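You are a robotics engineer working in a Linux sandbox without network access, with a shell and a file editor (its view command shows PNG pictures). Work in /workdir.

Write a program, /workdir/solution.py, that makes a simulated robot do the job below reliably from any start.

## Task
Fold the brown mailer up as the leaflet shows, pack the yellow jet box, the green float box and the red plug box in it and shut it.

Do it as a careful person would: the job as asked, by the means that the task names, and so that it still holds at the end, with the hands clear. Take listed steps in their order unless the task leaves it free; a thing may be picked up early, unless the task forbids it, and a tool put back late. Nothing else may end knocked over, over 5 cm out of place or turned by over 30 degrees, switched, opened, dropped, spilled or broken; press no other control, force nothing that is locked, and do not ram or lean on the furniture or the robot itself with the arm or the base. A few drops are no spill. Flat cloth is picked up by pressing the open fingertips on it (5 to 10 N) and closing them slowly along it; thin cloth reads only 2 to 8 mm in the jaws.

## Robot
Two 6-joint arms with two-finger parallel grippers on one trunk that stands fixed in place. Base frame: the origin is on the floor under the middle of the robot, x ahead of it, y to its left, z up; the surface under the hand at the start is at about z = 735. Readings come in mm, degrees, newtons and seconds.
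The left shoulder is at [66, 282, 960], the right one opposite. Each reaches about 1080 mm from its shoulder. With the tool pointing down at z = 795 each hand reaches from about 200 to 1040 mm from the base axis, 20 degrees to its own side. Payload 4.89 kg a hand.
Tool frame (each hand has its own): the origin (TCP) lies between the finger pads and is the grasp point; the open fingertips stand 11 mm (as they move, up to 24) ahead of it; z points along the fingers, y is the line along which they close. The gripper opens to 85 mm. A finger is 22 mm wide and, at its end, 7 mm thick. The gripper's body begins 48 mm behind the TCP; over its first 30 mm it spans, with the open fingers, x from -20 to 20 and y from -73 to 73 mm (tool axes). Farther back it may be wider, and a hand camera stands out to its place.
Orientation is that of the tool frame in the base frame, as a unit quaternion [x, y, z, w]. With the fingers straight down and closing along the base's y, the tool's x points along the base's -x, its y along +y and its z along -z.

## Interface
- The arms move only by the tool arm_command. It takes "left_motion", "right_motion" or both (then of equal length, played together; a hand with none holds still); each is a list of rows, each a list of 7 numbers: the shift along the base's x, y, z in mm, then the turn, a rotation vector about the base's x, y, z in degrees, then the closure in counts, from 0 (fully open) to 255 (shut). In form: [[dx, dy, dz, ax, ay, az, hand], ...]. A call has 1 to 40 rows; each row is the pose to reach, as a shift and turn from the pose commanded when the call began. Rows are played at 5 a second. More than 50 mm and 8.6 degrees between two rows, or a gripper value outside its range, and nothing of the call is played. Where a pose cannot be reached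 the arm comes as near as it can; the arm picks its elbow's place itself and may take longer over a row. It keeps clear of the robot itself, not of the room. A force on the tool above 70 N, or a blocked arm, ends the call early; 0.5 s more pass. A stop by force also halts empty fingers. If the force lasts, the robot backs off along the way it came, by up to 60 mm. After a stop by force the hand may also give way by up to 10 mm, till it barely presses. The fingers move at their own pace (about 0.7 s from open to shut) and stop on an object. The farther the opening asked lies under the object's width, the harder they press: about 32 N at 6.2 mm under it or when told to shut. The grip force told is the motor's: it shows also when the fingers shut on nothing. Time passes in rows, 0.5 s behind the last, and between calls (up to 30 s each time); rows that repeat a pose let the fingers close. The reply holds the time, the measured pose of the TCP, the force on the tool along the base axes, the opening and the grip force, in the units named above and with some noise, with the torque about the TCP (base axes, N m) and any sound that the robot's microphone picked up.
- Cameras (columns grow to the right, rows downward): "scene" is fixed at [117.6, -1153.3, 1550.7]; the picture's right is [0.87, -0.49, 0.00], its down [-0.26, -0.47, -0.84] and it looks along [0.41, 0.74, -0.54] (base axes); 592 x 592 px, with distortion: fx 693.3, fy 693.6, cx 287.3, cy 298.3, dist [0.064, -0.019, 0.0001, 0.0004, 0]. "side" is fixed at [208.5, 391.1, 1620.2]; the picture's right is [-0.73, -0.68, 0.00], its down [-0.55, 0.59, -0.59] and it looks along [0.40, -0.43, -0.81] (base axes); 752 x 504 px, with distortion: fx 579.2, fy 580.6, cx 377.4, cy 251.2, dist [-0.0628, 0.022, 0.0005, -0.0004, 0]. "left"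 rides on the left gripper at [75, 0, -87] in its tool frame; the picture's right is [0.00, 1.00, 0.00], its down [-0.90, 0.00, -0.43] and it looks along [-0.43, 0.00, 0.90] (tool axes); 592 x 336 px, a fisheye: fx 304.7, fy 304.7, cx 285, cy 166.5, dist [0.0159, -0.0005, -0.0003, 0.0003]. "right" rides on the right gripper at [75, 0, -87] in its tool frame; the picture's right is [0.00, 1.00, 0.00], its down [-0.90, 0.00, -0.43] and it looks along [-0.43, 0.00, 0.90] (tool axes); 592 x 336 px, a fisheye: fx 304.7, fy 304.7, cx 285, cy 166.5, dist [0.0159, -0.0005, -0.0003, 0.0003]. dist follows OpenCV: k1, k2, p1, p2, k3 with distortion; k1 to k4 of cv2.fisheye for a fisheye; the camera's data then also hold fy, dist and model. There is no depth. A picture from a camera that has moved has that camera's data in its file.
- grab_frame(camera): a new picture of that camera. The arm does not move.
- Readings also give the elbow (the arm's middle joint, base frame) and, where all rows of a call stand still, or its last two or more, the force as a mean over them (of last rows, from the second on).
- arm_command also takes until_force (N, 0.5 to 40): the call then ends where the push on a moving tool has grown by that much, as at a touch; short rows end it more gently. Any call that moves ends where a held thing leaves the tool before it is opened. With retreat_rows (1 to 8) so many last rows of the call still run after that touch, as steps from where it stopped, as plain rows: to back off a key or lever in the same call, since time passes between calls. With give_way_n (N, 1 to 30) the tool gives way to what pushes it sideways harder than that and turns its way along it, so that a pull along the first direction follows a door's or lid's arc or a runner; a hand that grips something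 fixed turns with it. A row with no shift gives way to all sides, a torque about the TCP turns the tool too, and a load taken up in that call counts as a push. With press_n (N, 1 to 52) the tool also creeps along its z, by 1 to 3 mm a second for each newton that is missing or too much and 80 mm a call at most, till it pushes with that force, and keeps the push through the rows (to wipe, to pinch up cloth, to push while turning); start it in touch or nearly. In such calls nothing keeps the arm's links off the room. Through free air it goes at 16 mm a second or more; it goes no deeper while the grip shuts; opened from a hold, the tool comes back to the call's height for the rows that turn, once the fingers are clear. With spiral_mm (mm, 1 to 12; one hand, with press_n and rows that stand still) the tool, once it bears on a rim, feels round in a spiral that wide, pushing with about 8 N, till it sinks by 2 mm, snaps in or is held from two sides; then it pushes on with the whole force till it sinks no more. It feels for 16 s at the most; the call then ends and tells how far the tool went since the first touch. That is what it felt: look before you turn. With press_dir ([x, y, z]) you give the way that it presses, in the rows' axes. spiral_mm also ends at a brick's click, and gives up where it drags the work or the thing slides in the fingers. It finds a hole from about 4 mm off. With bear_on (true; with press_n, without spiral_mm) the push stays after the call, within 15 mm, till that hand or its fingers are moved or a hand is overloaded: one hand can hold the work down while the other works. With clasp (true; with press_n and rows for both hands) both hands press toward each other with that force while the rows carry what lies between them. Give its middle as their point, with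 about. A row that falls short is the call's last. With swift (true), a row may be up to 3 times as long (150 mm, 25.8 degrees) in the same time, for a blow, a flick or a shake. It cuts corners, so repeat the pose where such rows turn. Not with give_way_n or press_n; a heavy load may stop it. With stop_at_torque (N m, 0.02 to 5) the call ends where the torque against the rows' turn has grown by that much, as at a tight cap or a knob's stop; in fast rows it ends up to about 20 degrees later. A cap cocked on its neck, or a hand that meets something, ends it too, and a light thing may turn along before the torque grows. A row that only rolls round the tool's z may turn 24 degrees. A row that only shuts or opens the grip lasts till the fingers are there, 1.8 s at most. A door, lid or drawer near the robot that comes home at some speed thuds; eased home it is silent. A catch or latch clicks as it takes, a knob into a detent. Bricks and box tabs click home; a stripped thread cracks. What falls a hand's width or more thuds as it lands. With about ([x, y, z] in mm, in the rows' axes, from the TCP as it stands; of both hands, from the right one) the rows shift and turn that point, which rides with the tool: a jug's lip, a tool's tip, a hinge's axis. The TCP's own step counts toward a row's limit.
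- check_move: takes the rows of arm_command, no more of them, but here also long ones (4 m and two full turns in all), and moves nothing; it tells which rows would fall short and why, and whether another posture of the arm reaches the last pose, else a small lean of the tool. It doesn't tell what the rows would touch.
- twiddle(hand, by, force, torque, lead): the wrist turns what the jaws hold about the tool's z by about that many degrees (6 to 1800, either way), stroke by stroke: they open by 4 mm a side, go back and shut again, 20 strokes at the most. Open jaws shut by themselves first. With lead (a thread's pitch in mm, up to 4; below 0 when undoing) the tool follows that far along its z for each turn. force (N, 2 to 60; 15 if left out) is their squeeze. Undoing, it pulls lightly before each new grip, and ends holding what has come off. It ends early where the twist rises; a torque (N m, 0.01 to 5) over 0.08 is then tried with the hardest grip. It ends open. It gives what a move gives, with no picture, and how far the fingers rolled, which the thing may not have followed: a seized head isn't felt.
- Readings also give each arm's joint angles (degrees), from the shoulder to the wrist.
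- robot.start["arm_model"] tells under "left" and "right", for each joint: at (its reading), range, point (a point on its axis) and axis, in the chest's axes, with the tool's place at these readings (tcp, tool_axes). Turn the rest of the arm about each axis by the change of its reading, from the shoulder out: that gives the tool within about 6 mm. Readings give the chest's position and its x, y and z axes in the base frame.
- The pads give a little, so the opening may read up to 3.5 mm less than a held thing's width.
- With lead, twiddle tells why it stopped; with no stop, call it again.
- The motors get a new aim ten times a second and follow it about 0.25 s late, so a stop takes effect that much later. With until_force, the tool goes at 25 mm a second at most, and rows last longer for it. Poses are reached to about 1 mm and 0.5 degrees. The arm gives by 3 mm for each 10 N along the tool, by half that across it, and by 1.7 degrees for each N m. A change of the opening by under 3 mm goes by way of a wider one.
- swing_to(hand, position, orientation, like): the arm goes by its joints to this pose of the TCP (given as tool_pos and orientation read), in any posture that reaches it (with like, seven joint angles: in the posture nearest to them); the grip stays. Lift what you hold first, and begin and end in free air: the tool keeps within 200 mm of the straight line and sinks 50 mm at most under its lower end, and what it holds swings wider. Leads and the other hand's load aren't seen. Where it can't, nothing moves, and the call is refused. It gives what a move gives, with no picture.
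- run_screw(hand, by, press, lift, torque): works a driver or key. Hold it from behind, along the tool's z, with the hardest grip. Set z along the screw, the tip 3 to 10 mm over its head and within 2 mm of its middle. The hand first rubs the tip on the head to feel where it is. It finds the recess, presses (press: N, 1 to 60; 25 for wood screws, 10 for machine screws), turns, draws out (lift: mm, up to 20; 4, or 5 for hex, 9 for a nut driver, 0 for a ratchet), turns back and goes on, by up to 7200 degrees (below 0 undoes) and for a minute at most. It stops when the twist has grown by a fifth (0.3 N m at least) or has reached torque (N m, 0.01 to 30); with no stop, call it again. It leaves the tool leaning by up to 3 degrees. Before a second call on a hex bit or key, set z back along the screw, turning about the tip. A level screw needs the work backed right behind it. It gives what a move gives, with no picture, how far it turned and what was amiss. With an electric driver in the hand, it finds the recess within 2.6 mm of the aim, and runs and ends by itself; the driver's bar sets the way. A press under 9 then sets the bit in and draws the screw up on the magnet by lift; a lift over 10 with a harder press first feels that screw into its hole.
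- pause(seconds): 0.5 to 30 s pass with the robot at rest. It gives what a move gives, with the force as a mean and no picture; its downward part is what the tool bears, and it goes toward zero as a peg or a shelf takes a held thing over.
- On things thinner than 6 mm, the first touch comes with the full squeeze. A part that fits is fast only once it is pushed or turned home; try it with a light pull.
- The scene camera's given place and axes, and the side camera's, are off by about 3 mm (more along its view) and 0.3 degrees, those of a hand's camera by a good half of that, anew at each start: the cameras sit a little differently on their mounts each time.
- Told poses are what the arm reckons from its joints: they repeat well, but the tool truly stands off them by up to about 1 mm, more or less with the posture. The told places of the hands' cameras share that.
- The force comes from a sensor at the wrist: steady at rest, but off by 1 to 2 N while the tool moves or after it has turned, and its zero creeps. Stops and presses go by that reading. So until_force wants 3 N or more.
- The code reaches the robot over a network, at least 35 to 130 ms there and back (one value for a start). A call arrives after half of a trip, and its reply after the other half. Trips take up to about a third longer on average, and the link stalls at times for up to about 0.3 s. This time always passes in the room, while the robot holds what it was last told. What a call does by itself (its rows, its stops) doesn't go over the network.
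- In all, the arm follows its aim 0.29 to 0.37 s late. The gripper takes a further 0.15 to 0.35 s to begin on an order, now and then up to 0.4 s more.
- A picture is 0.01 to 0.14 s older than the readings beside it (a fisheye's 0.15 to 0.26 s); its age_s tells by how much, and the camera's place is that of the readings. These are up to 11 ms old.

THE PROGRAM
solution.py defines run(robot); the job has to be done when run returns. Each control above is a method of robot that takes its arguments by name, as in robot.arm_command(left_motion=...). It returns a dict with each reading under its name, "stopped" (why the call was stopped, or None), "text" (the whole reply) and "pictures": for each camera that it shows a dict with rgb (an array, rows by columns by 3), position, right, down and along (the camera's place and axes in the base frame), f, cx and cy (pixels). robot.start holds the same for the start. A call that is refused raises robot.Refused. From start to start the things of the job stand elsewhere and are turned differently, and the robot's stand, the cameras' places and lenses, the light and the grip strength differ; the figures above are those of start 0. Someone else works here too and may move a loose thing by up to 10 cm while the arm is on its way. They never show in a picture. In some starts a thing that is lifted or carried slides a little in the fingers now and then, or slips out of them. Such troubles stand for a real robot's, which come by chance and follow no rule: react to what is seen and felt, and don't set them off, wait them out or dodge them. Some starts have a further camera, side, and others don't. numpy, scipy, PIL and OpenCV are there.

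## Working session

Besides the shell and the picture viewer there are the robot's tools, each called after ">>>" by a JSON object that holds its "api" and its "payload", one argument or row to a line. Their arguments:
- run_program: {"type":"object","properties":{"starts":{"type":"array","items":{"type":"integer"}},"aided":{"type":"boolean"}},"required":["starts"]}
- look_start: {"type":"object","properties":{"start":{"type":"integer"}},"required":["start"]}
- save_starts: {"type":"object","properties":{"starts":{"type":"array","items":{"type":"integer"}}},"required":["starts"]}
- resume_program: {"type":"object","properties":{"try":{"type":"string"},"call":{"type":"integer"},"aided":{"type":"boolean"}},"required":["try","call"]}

Start 0 reads:
t: 0.0
left_tool_pos: [692.2, 316.0, 997.0]
left_orientation: [-0.001, 1.0, 0.0, 0.0]
left_wrist_force: [0.0, 0.0, 0.0]
left_wrist_torque: [0.0, 0.0, 0.0]
left_opening: 85.3
left_grasp_force: 0.0
left_joint angles: [-2.7, 21.1, 0.0, 86.4, 107.5, 90.0, -2.7]
left_elbow: [213.0, 420.0, 1357.0]
right_tool_pos: [638.5, -275.4, 967.3]
right_orientation: [0.0, 1.0, 0.0, 0.001]
right_wrist_force: [0.0, 0.0, 0.0]
right_wrist_torque: [0.0, 0.0, 0.0]
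right_opening: 85.3
right_grasp_force: 0.2
right_joint angles: [1.0, 16.7, 0.0, 97.1, 113.8, 90.0, 1.0]
right_elbow: [182.0, -411.0, 1366.9]
chest position: [-0.1, 0.1, 960.1]
chest axes: [[1.0, 0.0, 0.0], [0.0, 1.0, 0.0], [0.0, 0.0, 1.0]]
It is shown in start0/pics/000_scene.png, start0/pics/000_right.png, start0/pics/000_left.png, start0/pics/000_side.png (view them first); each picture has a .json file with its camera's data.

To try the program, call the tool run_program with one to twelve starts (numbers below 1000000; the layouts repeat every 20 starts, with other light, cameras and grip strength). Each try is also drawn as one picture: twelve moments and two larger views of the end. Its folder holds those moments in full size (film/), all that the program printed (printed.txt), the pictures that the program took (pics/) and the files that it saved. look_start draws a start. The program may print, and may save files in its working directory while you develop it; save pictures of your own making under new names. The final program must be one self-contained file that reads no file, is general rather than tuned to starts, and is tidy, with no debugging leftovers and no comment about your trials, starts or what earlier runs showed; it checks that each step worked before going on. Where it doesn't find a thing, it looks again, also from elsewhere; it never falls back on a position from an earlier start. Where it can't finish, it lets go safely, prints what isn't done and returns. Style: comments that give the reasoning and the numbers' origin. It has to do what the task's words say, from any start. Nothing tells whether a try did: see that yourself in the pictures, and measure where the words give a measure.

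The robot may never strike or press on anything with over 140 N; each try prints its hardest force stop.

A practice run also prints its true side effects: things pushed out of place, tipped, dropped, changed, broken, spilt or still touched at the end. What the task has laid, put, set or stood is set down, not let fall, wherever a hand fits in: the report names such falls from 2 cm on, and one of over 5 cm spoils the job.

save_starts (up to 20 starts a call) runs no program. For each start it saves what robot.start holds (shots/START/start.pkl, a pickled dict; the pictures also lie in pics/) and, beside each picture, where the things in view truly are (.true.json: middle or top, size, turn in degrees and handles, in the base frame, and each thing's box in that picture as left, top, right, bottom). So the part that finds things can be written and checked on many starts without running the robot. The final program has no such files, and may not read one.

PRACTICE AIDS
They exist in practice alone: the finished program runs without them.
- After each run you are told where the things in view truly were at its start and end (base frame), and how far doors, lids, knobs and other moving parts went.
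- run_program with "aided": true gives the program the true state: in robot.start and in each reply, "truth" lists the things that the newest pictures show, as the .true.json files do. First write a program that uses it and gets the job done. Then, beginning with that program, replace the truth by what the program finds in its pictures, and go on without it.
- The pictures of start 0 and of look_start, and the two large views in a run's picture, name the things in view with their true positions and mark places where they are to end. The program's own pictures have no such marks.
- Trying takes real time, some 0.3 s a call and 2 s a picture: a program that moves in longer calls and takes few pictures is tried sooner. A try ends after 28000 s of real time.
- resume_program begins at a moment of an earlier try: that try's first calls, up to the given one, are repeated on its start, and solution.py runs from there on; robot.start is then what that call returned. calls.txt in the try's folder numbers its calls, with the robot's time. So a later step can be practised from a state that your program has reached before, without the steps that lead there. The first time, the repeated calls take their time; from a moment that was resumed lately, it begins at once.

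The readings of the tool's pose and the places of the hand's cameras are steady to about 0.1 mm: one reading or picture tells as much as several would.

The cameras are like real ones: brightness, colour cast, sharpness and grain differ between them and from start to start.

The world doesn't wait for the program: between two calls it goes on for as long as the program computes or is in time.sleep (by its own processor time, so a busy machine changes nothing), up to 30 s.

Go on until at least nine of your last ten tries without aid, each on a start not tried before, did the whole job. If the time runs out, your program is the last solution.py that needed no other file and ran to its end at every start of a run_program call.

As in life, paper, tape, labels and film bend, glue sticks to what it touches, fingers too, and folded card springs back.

```bash
cd /workdir; ls -laR . | head -50; cat start0/pics/*.json; nproc; free -g; python3 -c "import cv2, scipy, numpy; print(cv2.__version__, scipy.__version__, numpy.__version__)"
```

```text
.:
total 16
drwxr-xr-x  4 agent agent 4096 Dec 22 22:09 .
drwxr-xr-x 22 root  root  4096 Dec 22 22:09 ..
drwxr-xr-x  2 agent agent 4096 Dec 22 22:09 pics
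drwxr-xr-x  3 agent agent 4096 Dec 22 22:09 start0

./pics:
total 8
drwxr-xr-x 2 agent agent 4096 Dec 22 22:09 .
drwxr-xr-x 4 agent agent 4096 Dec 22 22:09 ..

./start0:
total 12
drwxr-xr-x 3 agent agent 4096 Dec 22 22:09 .
drwxr-xr-x 4 agent agent 4096 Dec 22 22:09 ..
drwxr-xr-x 2 agent agent 4096 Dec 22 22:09 pics

./start0/pics:
total 1516
drwxr-xr-x 2 agent agent   4096 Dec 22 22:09 .
drwxr-xr-x 3 agent agent   4096 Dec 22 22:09 ..
-rw-r--r-- 1 agent agent    267 Jan  1  1970 000_left.json
-rw-r--r-- 1 agent agent 259396 Jan  1  1970 000_left.png
-rw-r--r-- 1 agent agent    270 Jan  1  1970 000_right.json
-rw-r--r-- 1 agent agent 281228 Jan  1  1970 000_right.png
-rw-r--r-- 1 agent agent    272 Jan  1  1970 000_scene.json
-rw-r--r-- 1 agent agent 448187 Jan  1  1970 000_scene.png
-rw-r--r-- 1 agent agent    275 Jan  1  1970 000_side.json
-rw-r--r-- 1 agent agent 531255 Jan  1  1970 000_side.png
{"position": [616.9, 314.9, 1085.7], "right": [0.0001, 1.0, 0.0001], "down": [0.9023, -0.0002, 0.4311], "along": [0.4311, 0.0, -0.9023], "f": 304.7, "cx": 285.0, "cy": 166.5, "fy": 304.7, "dist": [0.0159, -0.0005, -0.0003, 0.0003], "model": "fisheye", "age_s": 0.216}{"position": [562.7, -274.4, 1054.2], "right": [0.001, 1.0, 0.0002], "down": [0.9019, -0.001, 0.4319], "along": [0.4319, -0.0002, -0.9019], "f": 304.7, "cx": 285.0, "cy": 166.5, "fy": 304.7, "dist": [0.0159, -0.0005, -0.0003, 0.0003], "model": "fisheye", "age_s": 0.242}{"position": [117.6, -1153.3, 1550.7], "right": [0.8734, -0.487, 0.0], "down": [-0.2613, -0.4687, -0.8438], "along": [0.4109, 0.737, -0.5367], "f": 693.3, "cx": 287.3, "cy": 298.3, "fy": 693.6, "dist": [0.064, -0.019, 0.0001, 0.0004, 0], "model": "radial", "age_s": 0.028}{"position": [208.5, 391.1, 1620.2], "right": [-0.7315, -0.6819, 0.0], "down": [-0.5503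, 0.5904, -0.5904], "along": [0.4026, -0.4319, -0.8071], "f": 579.2, "cx": 377.4, "cy": 251.2, "fy": 580.6, "dist": [-0.0628, 0.022, 0.0005, -0.0004, 0], "model": "radial", "age_s": 0.048}2
               total        used        free      shared  buff/cache   available
Mem:               3           0           3           0           0           3
Swap:              0           0           0
4.12.0 1.16.1 2.3.5
```

View /workdir/start0/pics/000_scene.png

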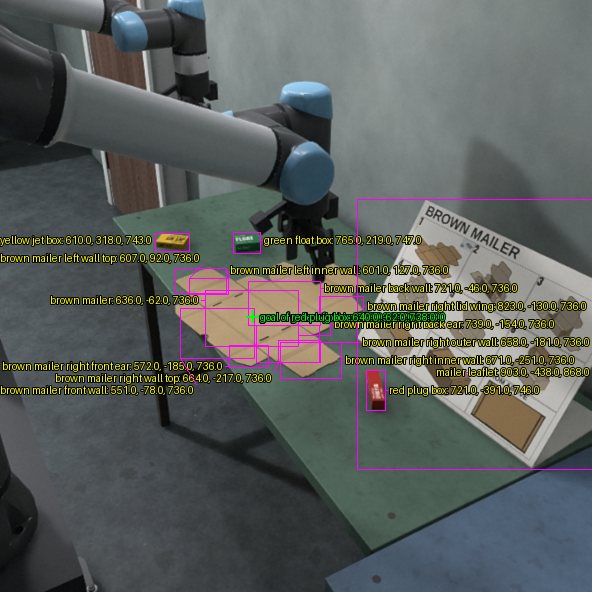

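View /workdir/start0/pics/000_side.png

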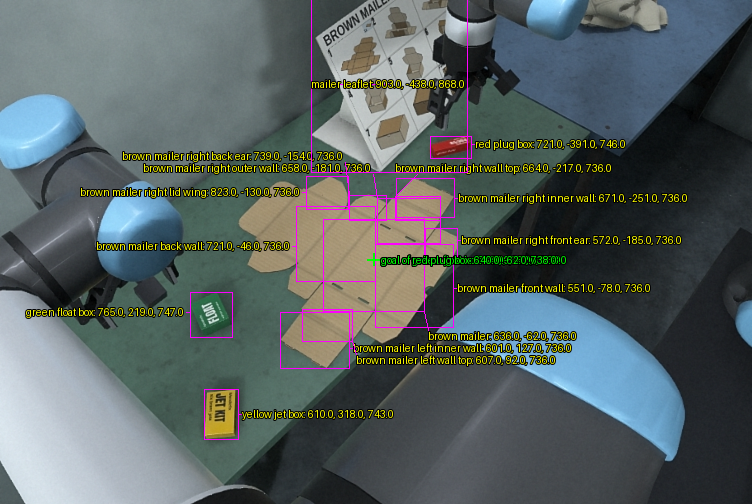

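View /workdir/start0/pics/000_left.png

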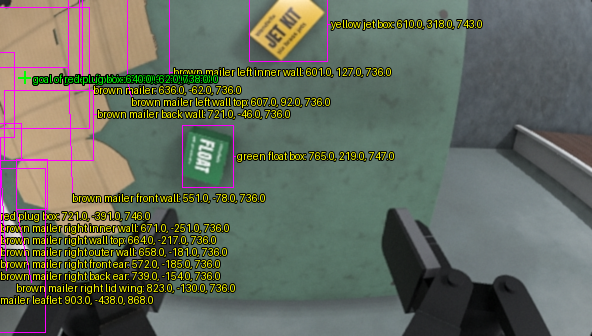

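View /workdir/start0/pics/000_right.png

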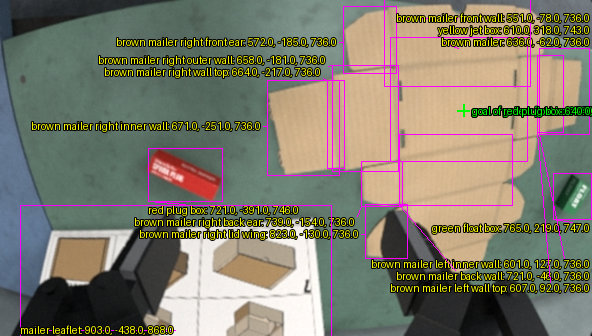

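>>> {"api": "save_starts", "payload": {
  "starts": [0,1,2,3,4,5,6,7,8,9,10,11,12,13,14,15,16,17,18,19]
}}

```text
shots/0: start.pkl, pics/000_scene.true.json, pics/000_right.true.json, pics/000_left.true.json, pics/000_side.true.json
shots/1: start.pkl, pics/000_scene.true.json, pics/000_right.true.json, pics/000_left.true.json, pics/000_side.true.json
shots/2: start.pkl, pics/000_scene.true.json, pics/000_right.true.json, pics/000_left.true.json, pics/000_side.true.json
shots/3: start.pkl, pics/000_scene.true.json, pics/000_right.true.json, pics/000_left.true.json, pics/000_side.true.json
shots/4: start.pkl, pics/000_scene.true.json, pics/000_right.true.json, pics/000_left.true.json, pics/000_side.true.json
shots/5: start.pkl, pics/000_scene.true.json, pics/000_right.true.json, pics/000_left.true.json, pics/000_side.true.json
shots/6: start.pkl, pics/000_scene.true.json, pics/000_right.true.json, pics/000_left.true.json, pics/000_side.true.json
shots/7: start.pkl, pics/000_scene.true.json, pics/000_right.true.json, pics/000_left.true.json, pics/000_side.true.json
shots/8: start.pkl, pics/000_scene.true.json, pics/000_right.true.json, pics/000_left.true.json, pics/000_side.true.json
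shots/9: start.pkl, pics/000_scene.true.json, pics/000_right.true.json, pics/000_left.true.json, pics/000_side.true.json
shots/10: start.pkl, pics/000_scene.true.json, pics/000_right.true.json, pics/000_left.true.json, pics/000_side.true.json
shots/11: start.pkl, pics/000_scene.true.json, pics/000_right.true.json, pics/000_left.true.json, pics/000_side.true.json
shots/12: start.pkl, pics/000_scene.true.json, pics/000_right.true.json, pics/000_left.true.json, pics/000_side.true.json
shots/13: start.pkl, pics/000_scene.true.json, pics/000_right.true.json, pics/000_left.true.json, pics/000_side.true.json
shots/14: start.pkl, pics/000_scene.true.json, pics/000_right.true.json, pics/000_left.true.json, pics/000_side.true.json
shots/15: start.pkl, pics/000_scene.true.json, pics/000_right.true.json, pics/000_left.true.json, pics/000_side.true.json
shots/16: start.pkl, pics/000_scene.true.json, pics/000_right.true.json, pics/000_left.true.json, pics/000_side.true.json
shots/17: start.pkl, pics/000_scene.true.json, pics/000_right.true.json, pics/000_left.true.json, pics/000_side.true.json
shots/18: start.pkl, pics/000_scene.true.json, pics/000_right.true.json, pics/000_left.true.json, pics/000_side.true.json
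shots/19: start.pkl, pics/000_scene.true.json, pics/000_right.true.json, pics/000_left.true.json, pics/000_side.true.json
```

```bash
cd /workdir; ls shots/0/pics; cat shots/0/pics/000_side.true.json | python3 -c "
import json,sys
d=json.load(sys.stdin)
print(type(d))
for x in (d if isinstance(d,list) else d.items()): print(x)
"; python3 -c "
import pickle
d=pickle.load(open('shots/0/start.pkl','rb'))
for k,v in d.items():
    if k=='pictures':
        for c,p in v.items(): print(c,{a:(b if a!='rgb' else b.shape) for a,b in p.items()})
    else: print(k,v)
"
```

```text
000_left.json
000_left.png
000_left.true.json
000_right.json
000_right.png
000_right.true.json
000_scene.json
000_scene.png
000_scene.true.json
000_side.json
000_side.png
000_side.true.json
<class 'dict'>
('time_s', 0.0)
('things', [{'name': 'brown mailer', 'centre': [636.0, -62.0, 736.0], 'size': [176.0, 108.0, 3.0], 'yaw': -79.0, 'tilt': 0, 'foot_top_z': [735.0, 738.0], 'box': [323, 219, 424, 311]}, {'name': 'yellow jet box', 'centre': [610.0, 318.0, 743.0], 'size': [70.0, 45.0, 17.0], 'yaw': 139.0, 'tilt': 0, 'foot_top_z': [735.0, 752.0], 'box': [204, 389, 238, 439]}, {'name': 'brown mailer inside', 'top': [640.0, -62.0, 738.0], 'size': [132.0, 81.0], 'yaw': -79.0}, {'name': 'green float box', 'centre': [765.0, 219.0, 747.0], 'size': [60.0, 50.0, 24.0], 'yaw': -18.0, 'tilt': 0, 'foot_top_z': [735.0, 759.0], 'box': [190, 292, 232, 337]}, {'name': 'red plug box', 'centre': [721.0, -391.0, 746.0], 'size': [85.0, 22.0, 22.0], 'yaw': 62.0, 'tilt': 0, 'foot_top_z': [735.0, 757.0], 'box': [430, 136, 471, 158]}, {'name': 'brown mailer right inner wall', 'centre': [671.0, -251.0, 736.0], 'handles': [[675.0, -275.0, 736.0]], 'moves': 'turns', 'axis': [-0.98, -0.18, 0.0], 'pivot': [665.0, -220.0, 736.0], 'now':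 0.0, 'shut_open': [90.0, 0.0], 'box': [396, 178, 454, 217]}, {'name': 'brown mailer right wall top', 'centre': [664.0, -217.0, 736.0], 'moves': 'turns', 'axis': [-0.98, -0.18, 0.0], 'pivot': [664.0, -213.0, 736.0], 'now': 0.0, 'shut_open': [90.0, 0.0], 'box': [395, 196, 440, 220]}, {'name': 'brown mailer right outer wall', 'centre': [658.0, -181.0, 736.0], 'moves': 'turns', 'axis': [-0.98, -0.18, 0.0], 'pivot': [652.0, -149.0, 736.0], 'now': -0.0, 'shut_open': [90.0, 0.0], 'box': [377, 198, 440, 243]}, {'name': 'brown mailer right front ear', 'centre': [572.0, -185.0, 736.0], 'handles': [[579.0, -202.0, 736.0]], 'moves': 'turns', 'axis': [-0.98, -0.18, 0.0], 'pivot': [566.0, -162.0, 736.0], 'now': -0.0, 'shut_open': [90.0, 0.0], 'box': [425, 228, 457, 258]}, {'name': 'brown mailer right back ear', 'centre': [739.0, -154.0, 736.0], 'handles': [[739.0, -172.0, 736.0]], 'moves': 'turns', 'axis': [-0.98, -0.18, 0.0], 'pivot': [737.0, -130.0, 736.0], 'now': 0.0, 'shut_open': [90.0, 0.0], 'box': [349, 195, 386, 220]}, {'name': 'brown mailer front wall', 'centre': [551.0, -78.0, 736.0], 'moves': 'turns', 'axis': [-0.18, 0.98, 0.0], 'pivot': [583.0, -72.0, 736.0], 'now': 0.0, 'shut_open': [90.0, 0.0], 'box': [375, 244, 453, 327]}, {'name': 'brown mailer right lid wing', 'centre': [823.0, -130.0, 736.0], 'handles': [[837.0, -152.0, 736.0]], 'moves': 'turns', 'axis': [-0.98, -0.18, 0.0], 'pivot': [817.0, -107.0, 736.0], 'now': 0.0, 'shut_open': [90.0, 0.0], 'box': [306, 176, 348, 209]}, {'name': 'brown mailer left inner wall', 'centre': [601.0, 127.0, 736.0], 'handles': [[596.0, 150.0, 736.0]], 'moves': 'turns', 'axis': [0.98, 0.18, 0.0], 'pivot': [607.0, 95.0, 736.0], 'now': 0.0, 'shut_open': [90.0, 0.0], 'box': [280, 312, 349, 368]}, {'name': 'brown mailer back wall', 'centre':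 [721.0, -46.0, 736.0], 'moves': 'turns', 'axis': [0.18, -0.98, 0.0], 'pivot': [689.0, -52.0, 736.0], 'now': -0.0, 'shut_open': [90.0, 0.0], 'box': [296, 206, 375, 281]}, {'name': 'mailer leaflet', 'centre': [903.0, -438.0, 868.0], 'size': [420.0, 193.0, 265.0], 'yaw': -84.0, 'tilt': 0, 'foot_top_z': [735.0, 1000.0], 'box': [311, -8, 467, 172]}, {'name': 'brown mailer left wall top', 'centre': [607.0, 92.0, 736.0], 'moves': 'turns', 'axis': [0.98, 0.18, 0.0], 'pivot': [608.0, 88.0, 736.0], 'now': 0.0, 'shut_open': [90.0, 0.0], 'box': [302, 309, 352, 341]}])
stopped None
text t: 0.0
left_tool_pos: [692.2, 316.0, 997.0]
left_orientation: [-0.001, 1.0, 0.0, 0.0]
left_wrist_force: [0.0, 0.0, 0.0]
left_wrist_torque: [0.0, 0.0, 0.0]
left_opening: 85.3
left_grasp_force: 0.0
left_joint angles: [-2.7, 21.1, 0.0, 86.4, 107.5, 90.0, -2.7]
left_elbow: [213.0, 420.0, 1357.0]
right_tool_pos: [638.5, -275.4, 967.3]
right_orientation: [0.0, 1.0, 0.0, 0.001]
right_wrist_force: [0.0, 0.0, 0.0]
right_wrist_torque: [0.0, 0.0, 0.0]
right_opening: 85.3
right_grasp_force: 0.2
right_joint angles: [1.0, 16.7, 0.0, 97.1, 113.8, 90.0, 1.0]
right_elbow: [182.0, -411.0, 1366.9]
chest position: [-0.1, 0.1, 960.1]
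chest axes: [[1.0, 0.0, 0.0], [0.0, 1.0, 0.0], [0.0, 0.0, 1.0]]
t 0.0
left_tool_pos [692.2, 316.0, 997.0]
left_orientation [-0.001, 1.0, 0.0, 0.0]
left_wrist_force [0.0, 0.0, 0.0]
left_wrist_torque [0.0, 0.0, 0.0]
left_opening 85.3
left_grasp_force 0.0
left_joint angles [-2.7, 21.1, 0.0, 86.4, 107.5, 90.0, -2.7]
left_elbow [213.0, 420.0, 1357.0]
right_tool_pos [638.5, -275.4, 967.3]
right_orientation [0.0, 1.0, 0.0, 0.001]
right_wrist_force [0.0, 0.0, 0.0]
right_wrist_torque [0.0, 0.0, 0.0]
right_opening 85.3
right_grasp_force 0.2
right_joint angles [1.0, 16.7, 0.0, 97.1, 113.8, 90.0, 1.0]
right_elbow [182.0, -411.0, 1366.9]
chest position [-0.1, 0.1, 960.1]
chest axes [[1.0, 0.0, 0.0], [0.0, 1.0, 0.0], [0.0, 0.0, 1.0]]
scene {'position': array([  117.6, -1153.3,  1550.7]), 'right': array([ 0.8734, -0.487 ,  0.    ]), 'down': array([-0.2613, -0.4687, -0.8438]), 'along': array([ 0.4109,  0.737 , -0.5367]), 'f': 693.3, 'cx': 287.3, 'cy': 298.3, 'fy': 693.6, 'dist': array([ 0.064 , -0.019 ,  0.0001,  0.0004,  0.    ]), 'model': 'radial', 'age_s': 0.028, 'rgb': (592, 592, 3)}
right {'position': array([ 562.7, -274.4, 1054.2]), 'right': array([1.e-03, 1.e+00, 2.e-04]), 'down': array([ 0.9019, -0.001 ,  0.4319]), 'along': array([ 4.319e-01, -2.000e-04, -9.019e-01]), 'f': 304.7, 'cx': 285.0, 'cy': 166.5, 'fy': 304.7, 'dist': array([ 0.0159, -0.0005, -0.0003,  0.0003]), 'model': 'fisheye', 'age_s': 0.242, 'rgb': (336, 592, 3)}
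left {'position': array([ 616.9,  314.9, 1085.7]), 'right': array([1.e-04, 1.e+00, 1.e-04]), 'down': array([ 9.023e-01, -2.000e-04,  4.311e-01]), 'along': array([ 0.4311,  0.    , -0.9023]), 'f': 304.7, 'cx': 285.0, 'cy': 166.5, 'fy': 304.7, 'dist': array([ 0.0159, -0.0005, -0.0003,  0.0003]), 'model': 'fisheye', 'age_s': 0.216, 'rgb': (336, 592, 3)}
side {'position': array([ 208.5,  391.1, 1620.2]), 'right': array([-0.7315, -0.6819,  0.    ]), 'down': array([-0.5503,  0.5904, -0.5904]), 'along': array([ 0.4026, -0.4319, -0.8071]), 'f': 579.2, 'cx': 377.4, 'cy': 251.2, 'fy': 580.6, 'dist': array([-0.0628,  0.022 ,  0.0005, -0.0004,  0.    ]), 'model': 'radial', 'age_s': 0.048, 'rgb': (504, 752, 3)}
arm_model {'left': {'at': [-2.71, 21.07, 0.0, 86.39, 107.47, 90.02, -2.66], 'range': [[-170.0, 170.0], [-95.0, 112.0], [0.0, 0.0], [2.0, 164.0], [-66.0, 273.0], [-170.0, 170.0], [-175.0, 175.0]], 'point': [[60.0, 420.0, 0.0], [66.5, 282.2, 0.0], [66.5, 282.2, 0.0], [212.9, 420.2, 396.6], [586.5, 437.9, 279.0], [592.5, 311.1, 279.0], [692.4, 315.8, 179.0]], 'axis': [[0.0, 0.0, -1.0], [-0.0473, 0.9989, 0.0], [0.0, 0.0, 0.0], [-0.0473, 0.9989, 0.0], [0.0473, -0.9989, 0.0], [0.9989, 0.0473, 0.0002], [-0.0002, -0.0003, 1.0]], 'slides': [False, False, False, False, False, False, False], 'tcp': [692.4, 315.9, 37.0], 'tool_axes': [[-1.0, -0.001, -0.0002], [-0.001, 1.0, 0.0003], [0.0002, 0.0003, -1.0]]}, 'right': {'at': [1.02, 16.66, 0.0, 97.11, 113.85, 89.97, 1.01], 'range': [[-170.0, 170.0], [-95.0, 112.0], [0.0, 0.0], [2.0, 164.0], [-66.0, 273.0], [-170.0, 170.0], [-175.0, 175.0]], 'point': [[60.0, -420.0, 0.0], [57.5, -282.0, 0.0], [57.5, -282.0, 0.0], [181.7, -410.8, 407.2], [540.4, -404.4, 249.2], [538.1, -277.5, 249.2], [638.3, -275.6, 149.3]], 'axis': [[0.0, 0.0, 1.0], [-0.0178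, 0.9998, 0.0], [0.0, 0.0, 0.0], [-0.0178, 0.9998, 0.0], [0.0178, -0.9998, 0.0], [-0.9998, -0.0178, -0.0014], [0.0014, 0.0005, -1.0]], 'slides': [False, False, False, False, False, False, False], 'tcp': [638.4, -275.6, 7.2], 'tool_axes': [[-1.0, -0.0003, -0.0014], [-0.0003, 1.0, 0.0005], [0.0014, 0.0005, -1.0]]}}
```

```bash
cd /workdir; cat > t1.py <<'E'
import json,glob,pickle
import numpy as np
for s in range(20):
    th={}
    for f in glob.glob(f'shots/{s}/pics/*.true.json'):
        for t in json.load(open(f))['things']: th[t['name']]=t
    d=pickle.load(open(f'shots/{s}/start.pkl','rb'))
    print('---',s,list(d['pictures']),d['chest position'],d['left_tool_pos'],d['right_tool_pos'], d['pictures']['scene']['position'])
    for n,t in th.items():
        if 'size' in t and 'centre' in t: print('  ',n,t['centre'],t['size'],t['yaw'],t.get('foot_top_z'))
    if s==0:
        for n,t in sorted(th.items()): print(t)
E
python3 t1.py
```

```text
--- 0 ['scene', 'right', 'left', 'side'] [-0.1, 0.1, 960.1] [692.2, 316.0, 997.0] [638.5, -275.4, 967.3] [  117.6 -1153.3  1550.7]
   brown mailer [636.0, -62.0, 736.0] [176.0, 108.0, 3.0] -79.0 [735.0, 738.0]
   yellow jet box [610.0, 318.0, 743.0] [70.0, 45.0, 17.0] 139.0 [735.0, 752.0]
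   green float box [765.0, 219.0, 747.0] [60.0, 50.0, 24.0] -18.0 [735.0, 759.0]
   red plug box [721.0, -391.0, 746.0] [85.0, 22.0, 22.0] 62.0 [735.0, 757.0]
   mailer leaflet [903.0, -438.0, 868.0] [420.0, 193.0, 265.0] -84.0 [735.0, 1000.0]
{'name': 'brown mailer', 'centre': [636.0, -62.0, 736.0], 'size': [176.0, 108.0, 3.0], 'yaw': -79.0, 'tilt': 0, 'foot_top_z': [735.0, 738.0], 'box': [-23, 7, 89, 128]}
{'name': 'brown mailer back wall', 'centre': [721.0, -46.0, 736.0], 'moves': 'turns', 'axis': [0.18, -0.98, 0.0], 'pivot': [689.0, -52.0, 736.0], 'now': -0.0, 'shut_open': [90.0, 0.0], 'box': [4, 90, 93, 160]}
{'name': 'brown mailer front wall', 'centre': [551.0, -78.0, 736.0], 'moves': 'turns', 'axis': [-0.18, 0.98, 0.0], 'pivot': [583.0, -72.0, 736.0], 'now': 0.0, 'shut_open': [90.0, 0.0], 'box': [-31, -33, 68, 67]}
{'name': 'brown mailer inside', 'top': [640.0, -62.0, 738.0], 'size': [132.0, 81.0], 'yaw': -79.0}
{'name': 'brown mailer left inner wall', 'centre': [601.0, 127.0, 736.0], 'handles': [[596.0, 150.0, 736.0]], 'moves': 'turns', 'axis': [0.98, 0.18, 0.0], 'pivot': [607.0, 95.0, 736.0], 'now': 0.0, 'shut_open': [90.0, 0.0], 'box': [82, -23, 169, 80]}
{'name': 'brown mailer left wall top', 'centre': [607.0, 92.0, 736.0], 'moves': 'turns', 'axis': [0.98, 0.18, 0.0], 'pivot': [608.0, 88.0, 736.0], 'now': 0.0, 'shut_open': [90.0, 0.0], 'box': [79, -9, 127, 80]}
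{'name': 'brown mailer right back ear', 'centre': [739.0, -154.0, 736.0], 'handles': [[739.0, -172.0, 736.0]], 'moves': 'turns', 'axis': [-0.98, -0.18, 0.0], 'pivot': [737.0, -130.0, 736.0], 'now': 0.0, 'shut_open': [90.0, 0.0], 'box': [-8, 123, 21, 160]}
{'name': 'brown mailer right front ear', 'centre': [572.0, -185.0, 736.0], 'handles': [[579.0, -202.0, 736.0]], 'moves': 'turns', 'axis': [-0.98, -0.18, 0.0], 'pivot': [566.0, -162.0, 736.0], 'now': -0.0, 'shut_open': [90.0, 0.0], 'box': [-39, 18, -5, 73]}
{'name': 'brown mailer right inner wall', 'centre': [671.0, -251.0, 736.0], 'handles': [[675.0, -275.0, 736.0]], 'moves': 'turns', 'axis': [-0.98, -0.18, 0.0], 'pivot': [665.0, -220.0, 736.0], 'now': 0.0, 'shut_open': [90.0, 0.0], 'box': [-51, 71, -9, 140]}
{'name': 'brown mailer right lid wing', 'centre': [823.0, -130.0, 736.0], 'handles': [[837.0, -152.0, 736.0]], 'moves': 'turns', 'axis': [-0.98, -0.18, 0.0], 'pivot': [817.0, -107.0, 736.0], 'now': 0.0, 'shut_open': [90.0, 0.0], 'box': [16, 159, 47, 209]}
{'name': 'brown mailer right outer wall', 'centre': [658.0, -181.0, 736.0], 'moves': 'turns', 'axis': [-0.98, -0.18, 0.0], 'pivot': [652.0, -149.0, 736.0], 'now': -0.0, 'shut_open': [90.0, 0.0], 'box': [-39, 52, 14, 137]}
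{'name': 'brown mailer right wall top', 'centre': [664.0, -217.0, 736.0], 'moves': 'turns', 'axis': [-0.98, -0.18, 0.0], 'pivot': [664.0, -213.0, 736.0], 'now': 0.0, 'shut_open': [90.0, 0.0], 'box': [-39, 69, -7, 135]}
{'name': 'green float box', 'centre': [765.0, 219.0, 747.0], 'size': [60.0, 50.0, 24.0], 'yaw': -18.0, 'tilt': 0, 'foot_top_z': [735.0, 759.0], 'box': [182, 125, 233, 187]}
{'name': 'mailer leaflet', 'centre': [903.0, -438.0, 868.0], 'size': [420.0, 193.0, 265.0], 'yaw': -84.0, 'tilt': 0, 'foot_top_z': [735.0, 1000.0], 'box': [-68, 168, 45, 332]}
{'name': 'red plug box', 'centre': [721.0, -391.0, 746.0], 'size': [85.0, 22.0, 22.0], 'yaw': 62.0, 'tilt': 0, 'foot_top_z': [735.0, 757.0], 'box': [-67, 123, -43, 156]}
{'name': 'yellow jet box', 'centre': [610.0, 318.0, 743.0], 'size': [70.0, 45.0, 17.0], 'yaw': 139.0, 'tilt': 0, 'foot_top_z': [735.0, 752.0], 'box': [249, -14, 327, 61]}
--- 1 ['scene', 'right', 'left', 'side'] [-0.1, -0.1, 960.1] [611.1, 359.7, 992.2] [584.0, -175.6, 996.8] [ 288.  -759.1 1382.2]
   brown mailer [734.0, 43.0, 736.0] [176.0, 108.0, 3.0] -101.0 [735.0, 738.0]
   yellow jet box [776.0, 414.0, 743.0] [70.0, 45.0, 17.0] 51.0 [735.0, 752.0]
   green float box [585.0, 207.0, 747.0] [60.0, 50.0, 24.0] 27.0 [735.0, 759.0]
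   red plug box [745.0, -287.0, 746.0] [85.0, 22.0, 22.0] 130.0 [735.0, 757.0]
--- 2 ['scene', 'right', 'left', 'side'] [-0.1, -0.1, 960.1] [556.9, 308.2, 1030.0] [535.7, -165.8, 1040.7] [ 562.7 -819.4 1445.6]
   brown mailer [700.0, 43.0, 736.0] [176.0, 108.0, 3.0] -98.0 [735.0, 738.0]
   yellow jet box [862.0, 292.0, 743.0] [70.0, 45.0, 17.0] 70.0 [735.0, 752.0]
   green float box [699.0, 459.0, 747.0] [60.0, 50.0, 24.0] -29.0 [735.0, 759.0]
   red plug box [716.0, -252.0, 746.0] [85.0, 22.0, 22.0] 12.0 [735.0, 757.0]
--- 3 ['scene', 'right', 'left', 'side'] [0.0, 0.3, 960.1] [619.0, 153.8, 1046.3] [578.0, -294.0, 1058.0] [ 230.6 -888.6 1389.1]
   brown mailer [539.0, -72.0, 736.0] [176.0, 108.0, 3.0] -78.0 [735.0, 738.0]
   yellow jet box [602.0, 192.0, 743.0] [70.0, 45.0, 17.0] 32.0 [735.0, 752.0]
   green float box [760.0, 122.0, 747.0] [60.0, 50.0, 24.0] 25.0 [735.0, 759.0]
   red plug box [495.0, -365.0, 746.0] [85.0, 22.0, 22.0] -92.0 [735.0, 757.0]
   mailer leaflet [806.0, -440.0, 868.0] [420.0, 193.0, 265.0] -91.0 [735.0, 1000.0]
--- 4 ['scene', 'right', 'left', 'side'] [-0.1, 0.1, 960.1] [618.2, 258.4, 999.9] [545.6, -131.4, 1032.1] [  99.4  607.4 1384.1]
   brown mailer [562.0, -25.0, 736.0] [176.0, 108.0, 3.0] -94.0 [735.0, 738.0]
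   yellow jet box [810.0, 238.0, 743.0] [70.0, 45.0, 17.0] -166.0 [735.0, 752.0]
   green float box [646.0, 343.0, 747.0] [60.0, 50.0, 24.0] 105.0 [735.0, 759.0]
   red plug box [647.0, -239.0, 746.0] [85.0, 22.0, 22.0] 112.0 [735.0, 757.0]
--- 5 ['scene', 'right', 'left', 'side'] [-0.0, -0.1, 959.9] [544.2, 474.4, 984.9] [552.3, -94.4, 1066.4] [-121.3 -909.3 1587.7]
   brown mailer [621.0, 161.0, 736.0] [176.0, 108.0, 3.0] -134.0 [735.0, 738.0]
   yellow jet box [486.0, 317.0, 743.0] [70.0, 45.0, 17.0] -45.0 [735.0, 752.0]
   green float box [640.0, 396.0, 747.0] [60.0, 50.0, 24.0] -118.0 [735.0, 759.0]
   red plug box [552.0, -269.0, 746.0] [85.0, 22.0, 22.0] 122.0 [735.0, 757.0]
   mailer leaflet [741.0, -347.0, 868.0] [420.0, 193.0, 265.0] -89.0 [735.0, 1000.0]
--- 6 ['scene', 'right', 'left', 'side'] [-0.0, 0.0, 960.0] [593.2, 159.3, 981.0] [678.5, -387.4, 1004.1] [  33.3  224.9 1647.2]
   brown mailer [528.0, -129.0, 736.0] [176.0, 108.0, 3.0] -84.0 [735.0, 738.0]
   yellow jet box [597.0, 257.0, 743.0] [70.0, 45.0, 17.0] -41.0 [735.0, 752.0]
   green float box [685.0, 160.0, 747.0] [60.0, 50.0, 24.0] -88.0 [735.0, 759.0]
   red plug box [443.0, -527.0, 746.0] [85.0, 22.0, 22.0] -32.0 [735.0, 757.0]
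   mailer leaflet [735.0, -465.0, 868.0] [420.0, 193.0, 265.0] -85.0 [735.0, 1000.0]
--- 7 ['scene', 'right', 'left', 'side'] [-0.2, -0.1, 959.9] [532.6, 174.6, 1031.6] [675.0, -359.6, 1012.8] [ 360.2 -862.4 1483.9]
   brown mailer [640.0, -17.0, 736.0] [176.0, 108.0, 3.0] 141.0 [735.0, 738.0]
   yellow jet box [795.0, 95.0, 743.0] [70.0, 45.0, 17.0] -68.0 [735.0, 752.0]
   green float box [558.0, 214.0, 747.0] [60.0, 50.0, 24.0] -175.0 [735.0, 759.0]
   red plug box [554.0, -410.0, 746.0] [85.0, 22.0, 22.0] -62.0 [735.0, 757.0]
   mailer leaflet [833.0, -444.0, 868.0] [420.0, 193.0, 265.0] -88.0 [735.0, 1000.0]
--- 8 ['scene', 'right', 'left', 'side'] [0.0, -0.2, 960.0] [680.7, 299.5, 973.8] [681.1, -432.0, 1063.1] [  -60.1 -1068.1  1608.5]
   brown mailer [612.0, -107.0, 736.0] [176.0, 108.0, 3.0] -86.0 [735.0, 738.0]
   yellow jet box [626.0, 184.0, 743.0] [70.0, 45.0, 17.0] -65.0 [735.0, 752.0]
   green float box [832.0, 306.0, 747.0] [60.0, 50.0, 24.0] 103.0 [735.0, 759.0]
   red plug box [571.0, -453.0, 746.0] [85.0, 22.0, 22.0] 82.0 [735.0, 757.0]
   mailer leaflet [853.0, -481.0, 868.0] [420.0, 193.0, 265.0] -93.0 [735.0, 1000.0]
--- 9 ['scene', 'right', 'left', 'side'] [0.1, 0.2, 959.8] [553.2, 321.6, 1017.7] [548.3, -115.6, 1043.3] [    8.8 -1056.3  2182.6]
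   brown mailer [748.0, 52.0, 736.0] [176.0, 108.0, 3.0] 130.0 [735.0, 738.0]
   yellow jet box [554.0, 302.0, 743.0] [70.0, 45.0, 17.0] 82.0 [735.0, 752.0]
   green float box [672.0, 425.0, 747.0] [60.0, 50.0, 24.0] -128.0 [735.0, 759.0]
   red plug box [562.0, -338.0, 746.0] [85.0, 22.0, 22.0] 147.0 [735.0, 757.0]
--- 10 ['scene', 'right', 'left', 'side'] [0.1, 0.1, 959.9] [540.5, 151.3, 984.2] [668.2, -355.7, 989.9] [  30.1 -794.3 1388. ]
   brown mailer [555.0, -82.0, 736.0] [176.0, 108.0, 3.0] -70.0 [735.0, 738.0]
   yellow jet box [544.0, 219.0, 743.0] [70.0, 45.0, 17.0] 162.0 [735.0, 752.0]
   green float box [644.0, 203.0, 747.0] [60.0, 50.0, 24.0] 26.0 [735.0, 759.0]
   red plug box [492.0, -338.0, 746.0] [85.0, 22.0, 22.0] 139.0 [735.0, 757.0]
   mailer leaflet [836.0, -442.0, 868.0] [420.0, 193.0, 265.0] -87.0 [735.0, 1000.0]
--- 11 ['scene', 'right', 'left', 'side'] [0.0, 0.0, 960.0] [528.5, 472.7, 1014.5] [558.7, -43.7, 1074.1] [ 227.  -691.5 1425.2]
   brown mailer [597.0, 108.0, 736.0] [176.0, 108.0, 3.0] -62.0 [735.0, 738.0]
   yellow jet box [618.0, 336.0, 743.0] [70.0, 45.0, 17.0] -170.0 [735.0, 752.0]
   green float box [745.0, 469.0, 747.0] [60.0, 50.0, 24.0] 38.0 [735.0, 759.0]
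   red plug box [660.0, -151.0, 746.0] [85.0, 22.0, 22.0] -10.0 [735.0, 757.0]
--- 12 ['scene', 'right', 'left', 'side'] [-0.2, -0.1, 960.2] [544.2, 343.4, 1041.5] [616.1, -226.2, 994.2] [ 147.1 -800.4 1494.7]
   brown mailer [545.0, -15.0, 736.0] [176.0, 108.0, 3.0] -69.0 [735.0, 738.0]
   yellow jet box [498.0, 269.0, 743.0] [70.0, 45.0, 17.0] 94.0 [735.0, 752.0]
   green float box [780.0, 346.0, 747.0] [60.0, 50.0, 24.0] 125.0 [735.0, 759.0]
   red plug box [582.0, -302.0, 746.0] [85.0, 22.0, 22.0] 124.0 [735.0, 757.0]
   mailer leaflet [796.0, -423.0, 868.0] [420.0, 193.0, 265.0] -83.0 [735.0, 1000.0]
--- 13 ['scene', 'right', 'left', 'side'] [0.1, 0.1, 959.9] [464.3, 374.0, 1025.0] [549.5, -109.5, 982.6] [ 178.7 -661.1 1401.3]
   brown mailer [701.0, 120.0, 736.0] [176.0, 108.0, 3.0] -88.0 [735.0, 738.0]
   yellow jet box [756.0, 440.0, 743.0] [70.0, 45.0, 17.0] -6.0 [735.0, 752.0]
   green float box [600.0, 438.0, 747.0] [60.0, 50.0, 24.0] 171.0 [735.0, 759.0]
   red plug box [612.0, -331.0, 746.0] [85.0, 22.0, 22.0] -159.0 [735.0, 757.0]
   mailer leaflet [856.0, -329.0, 868.0] [420.0, 193.0, 265.0] -90.0 [735.0, 1000.0]
--- 14 ['scene', 'right', 'left', 'side'] [-0.1, 0.0, 960.0] [505.3, 313.4, 966.7] [648.9, -143.5, 1046.3] [  78.1 -649.5 1496.2]
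   brown mailer [510.0, 83.0, 736.0] [176.0, 108.0, 3.0] -90.0 [735.0, 738.0]
   yellow jet box [510.0, 402.0, 743.0] [70.0, 45.0, 17.0] -81.0 [735.0, 752.0]
   green float box [678.0, 319.0, 747.0] [60.0, 50.0, 24.0] -146.0 [735.0, 759.0]
   red plug box [494.0, -287.0, 746.0] [85.0, 22.0, 22.0] -45.0 [735.0, 757.0]
   mailer leaflet [747.0, -348.0, 868.0] [420.0, 193.0, 265.0] -91.0 [735.0, 1000.0]
--- 15 ['scene', 'right', 'left', 'side'] [-0.0, -0.0, 960.1] [559.0, 314.3, 1047.9] [623.3, -209.4, 1021.7] [ 168.5 -822.7 1501.5]
   brown mailer [600.0, 39.0, 736.0] [176.0, 108.0, 3.0] -88.0 [735.0, 738.0]
   yellow jet box [500.0, 207.0, 743.0] [70.0, 45.0, 17.0] -21.0 [735.0, 752.0]
   green float box [718.0, 289.0, 747.0] [60.0, 50.0, 24.0] -166.0 [735.0, 759.0]
   red plug box [567.0, -466.0, 746.0] [85.0, 22.0, 22.0] -22.0 [735.0, 757.0]
--- 16 ['scene', 'right', 'left', 'side'] [-0.0, -0.1, 959.8] [607.7, 508.3, 968.4] [560.3, -11.2, 992.7] [ 307.2 -691.7 1447.4]
   brown mailer [649.0, 125.0, 736.0] [176.0, 108.0, 3.0] -82.0 [735.0, 738.0]
   yellow jet box [675.0, 502.0, 743.0] [70.0, 45.0, 17.0] 157.0 [735.0, 752.0]
   green float box [550.0, 420.0, 747.0] [60.0, 50.0, 24.0] -153.0 [735.0, 759.0]
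   red plug box [565.0, -117.0, 746.0] [85.0, 22.0, 22.0] -165.0 [735.0, 757.0]
--- 17 ['scene', 'right', 'left', 'side'] [-0.1, 0.0, 960.0] [587.6, 162.2, 1058.6] [582.1, -305.7, 988.5] [ 172.7  345.9 1622. ]
   brown mailer [527.0, -133.0, 736.0] [176.0, 108.0, 3.0] -97.0 [735.0, 738.0]
   yellow jet box [543.0, 240.0, 743.0] [70.0, 45.0, 17.0] -85.0 [735.0, 752.0]
   green float box [723.0, 82.0, 747.0] [60.0, 50.0, 24.0] 163.0 [735.0, 759.0]
   red plug box [620.0, -371.0, 746.0] [85.0, 22.0, 22.0] -126.0 [735.0, 757.0]
   mailer leaflet [817.0, -474.0, 868.0] [420.0, 193.0, 265.0] -94.0 [735.0, 1000.0]
--- 18 ['scene', 'right', 'left', 'side'] [0.2, 0.2, 960.1] [548.8, 116.3, 1043.4] [684.8, -374.5, 1025.1] [ 190.1 -832.7 1525.6]
   brown mailer [550.0, -152.0, 736.0] [176.0, 108.0, 3.0] -76.0 [735.0, 738.0]
   yellow jet box [514.0, 236.0, 743.0] [70.0, 45.0, 17.0] -92.0 [735.0, 752.0]
   green float box [727.0, 135.0, 747.0] [60.0, 50.0, 24.0] -3.0 [735.0, 759.0]
   red plug box [524.0, -465.0, 746.0] [85.0, 22.0, 22.0] 140.0 [735.0, 757.0]
   mailer leaflet [795.0, -492.0, 868.0] [420.0, 193.0, 265.0] -89.0 [735.0, 1000.0]
--- 19 ['scene', 'right', 'left', 'side'] [0.0, 0.0, 960.0] [531.3, 178.8, 1067.2] [620.3, -324.9, 1011.5] [ 597.8  447.9 1602.6]
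   brown mailer [644.0, -53.0, 736.0] [176.0, 108.0, 3.0] -87.0 [735.0, 738.0]
   yellow jet box [722.0, 230.0, 743.0] [70.0, 45.0, 17.0] 161.0 [735.0, 752.0]
   green float box [859.0, 140.0, 747.0] [60.0, 50.0, 24.0] 47.0 [735.0, 759.0]
   red plug box [689.0, -352.0, 746.0] [85.0, 22.0, 22.0] 159.0 [735.0, 757.0]
   mailer leaflet [925.0, -431.0, 868.0] [420.0, 193.0, 265.0] -90.0 [735.0, 1000.0]
```

View /workdir/shots/0/pics/000_side.png

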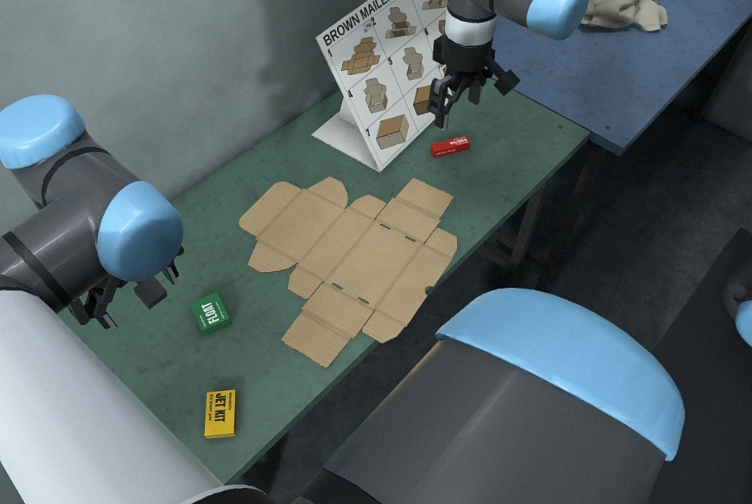

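```bash
cd /workdir; mkdir -p v; cat > cam.py <<'E'
import numpy as np, cv2, json
def project(p, P):
    P=np.asarray(P,float); sh=P.shape[:-1]; P=P.reshape(-1,3)
    R=np.array([p['right'],p['down'],p['along']],float)
    q=(P-np.array(p['position']))@R.T
    d=np.array(p['dist'],float)
    if p['model']=='fisheye':
        r=np.hypot(q[:,0],q[:,1]); th=np.arctan2(r,q[:,2])
        td=th*(1+d[0]*th**2+d[1]*th**4+d[2]*th**6+d[3]*th**8)
        s=td/np.maximum(r,1e-9); x=q[:,0]*s; y=q[:,1]*s
    else:
        z=np.maximum(q[:,2],1e-3); a=q[:,0]/z; b=q[:,1]/z; r2=np.minimum(a*a+b*b,1.5)
        k=1+d[0]*r2+d[1]*r2**2+d[4]*r2**3
        x=a*k+2*d[2]*a*b+d[3]*(r2+2*a*a); y=b*k+d[2]*(r2+2*b*b)+2*d[3]*a*b
    return np.stack([p['f']*x+p['cx'],p['fy']*y+p['cy']],-1).reshape(*sh,2)
def ortho(p,x0,x1,y0,y1,z,s=1.0):
    # rows: x decreasing, cols: y decreasing
    xs=np.arange(x1,x0,-s); ys=np.arange(y1,y0,-s)
    X,Y=np.meshgrid(xs,ys,indexing='ij')
    uv=project(p,np.stack([X,Y,np.full_like(X,z,dtype=float)],-1)).astype(np.float32)
    return cv2.remap(p['rgb'],uv[...,0],uv[...,1],cv2.INTER_CUBIC)
def load(path):
    p=json.load(open(path.replace('.png','.json')))
    p['rgb']=cv2.imread(path)[...,::-1].copy()
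    return p
E
python3 - <<'E'
import pickle,cv2,numpy as np
from cam import *
for k in range(2):
    ims=[]
    for s in range(10*k,10*k+10):
        d=pickle.load(open(f'shots/{s}/start.pkl','rb'))
        row=[]
        for c in ['scene','side']:
            im=ortho(d['pictures'][c],300,1100,-650,650,737,3.3).copy()
            cv2.putText(im,f'{s} {c}',(5,20),0,0.6,(255,255,0),2)
            row.append(im)
        ims.append(np.hstack(row))
    M=np.vstack([np.hstack(ims[i:i+2]) for i in range(0,10,2)])
    cv2.imwrite(f'v/m{k}.png',M[...,::-1])
E
```

```text
(no output)
```

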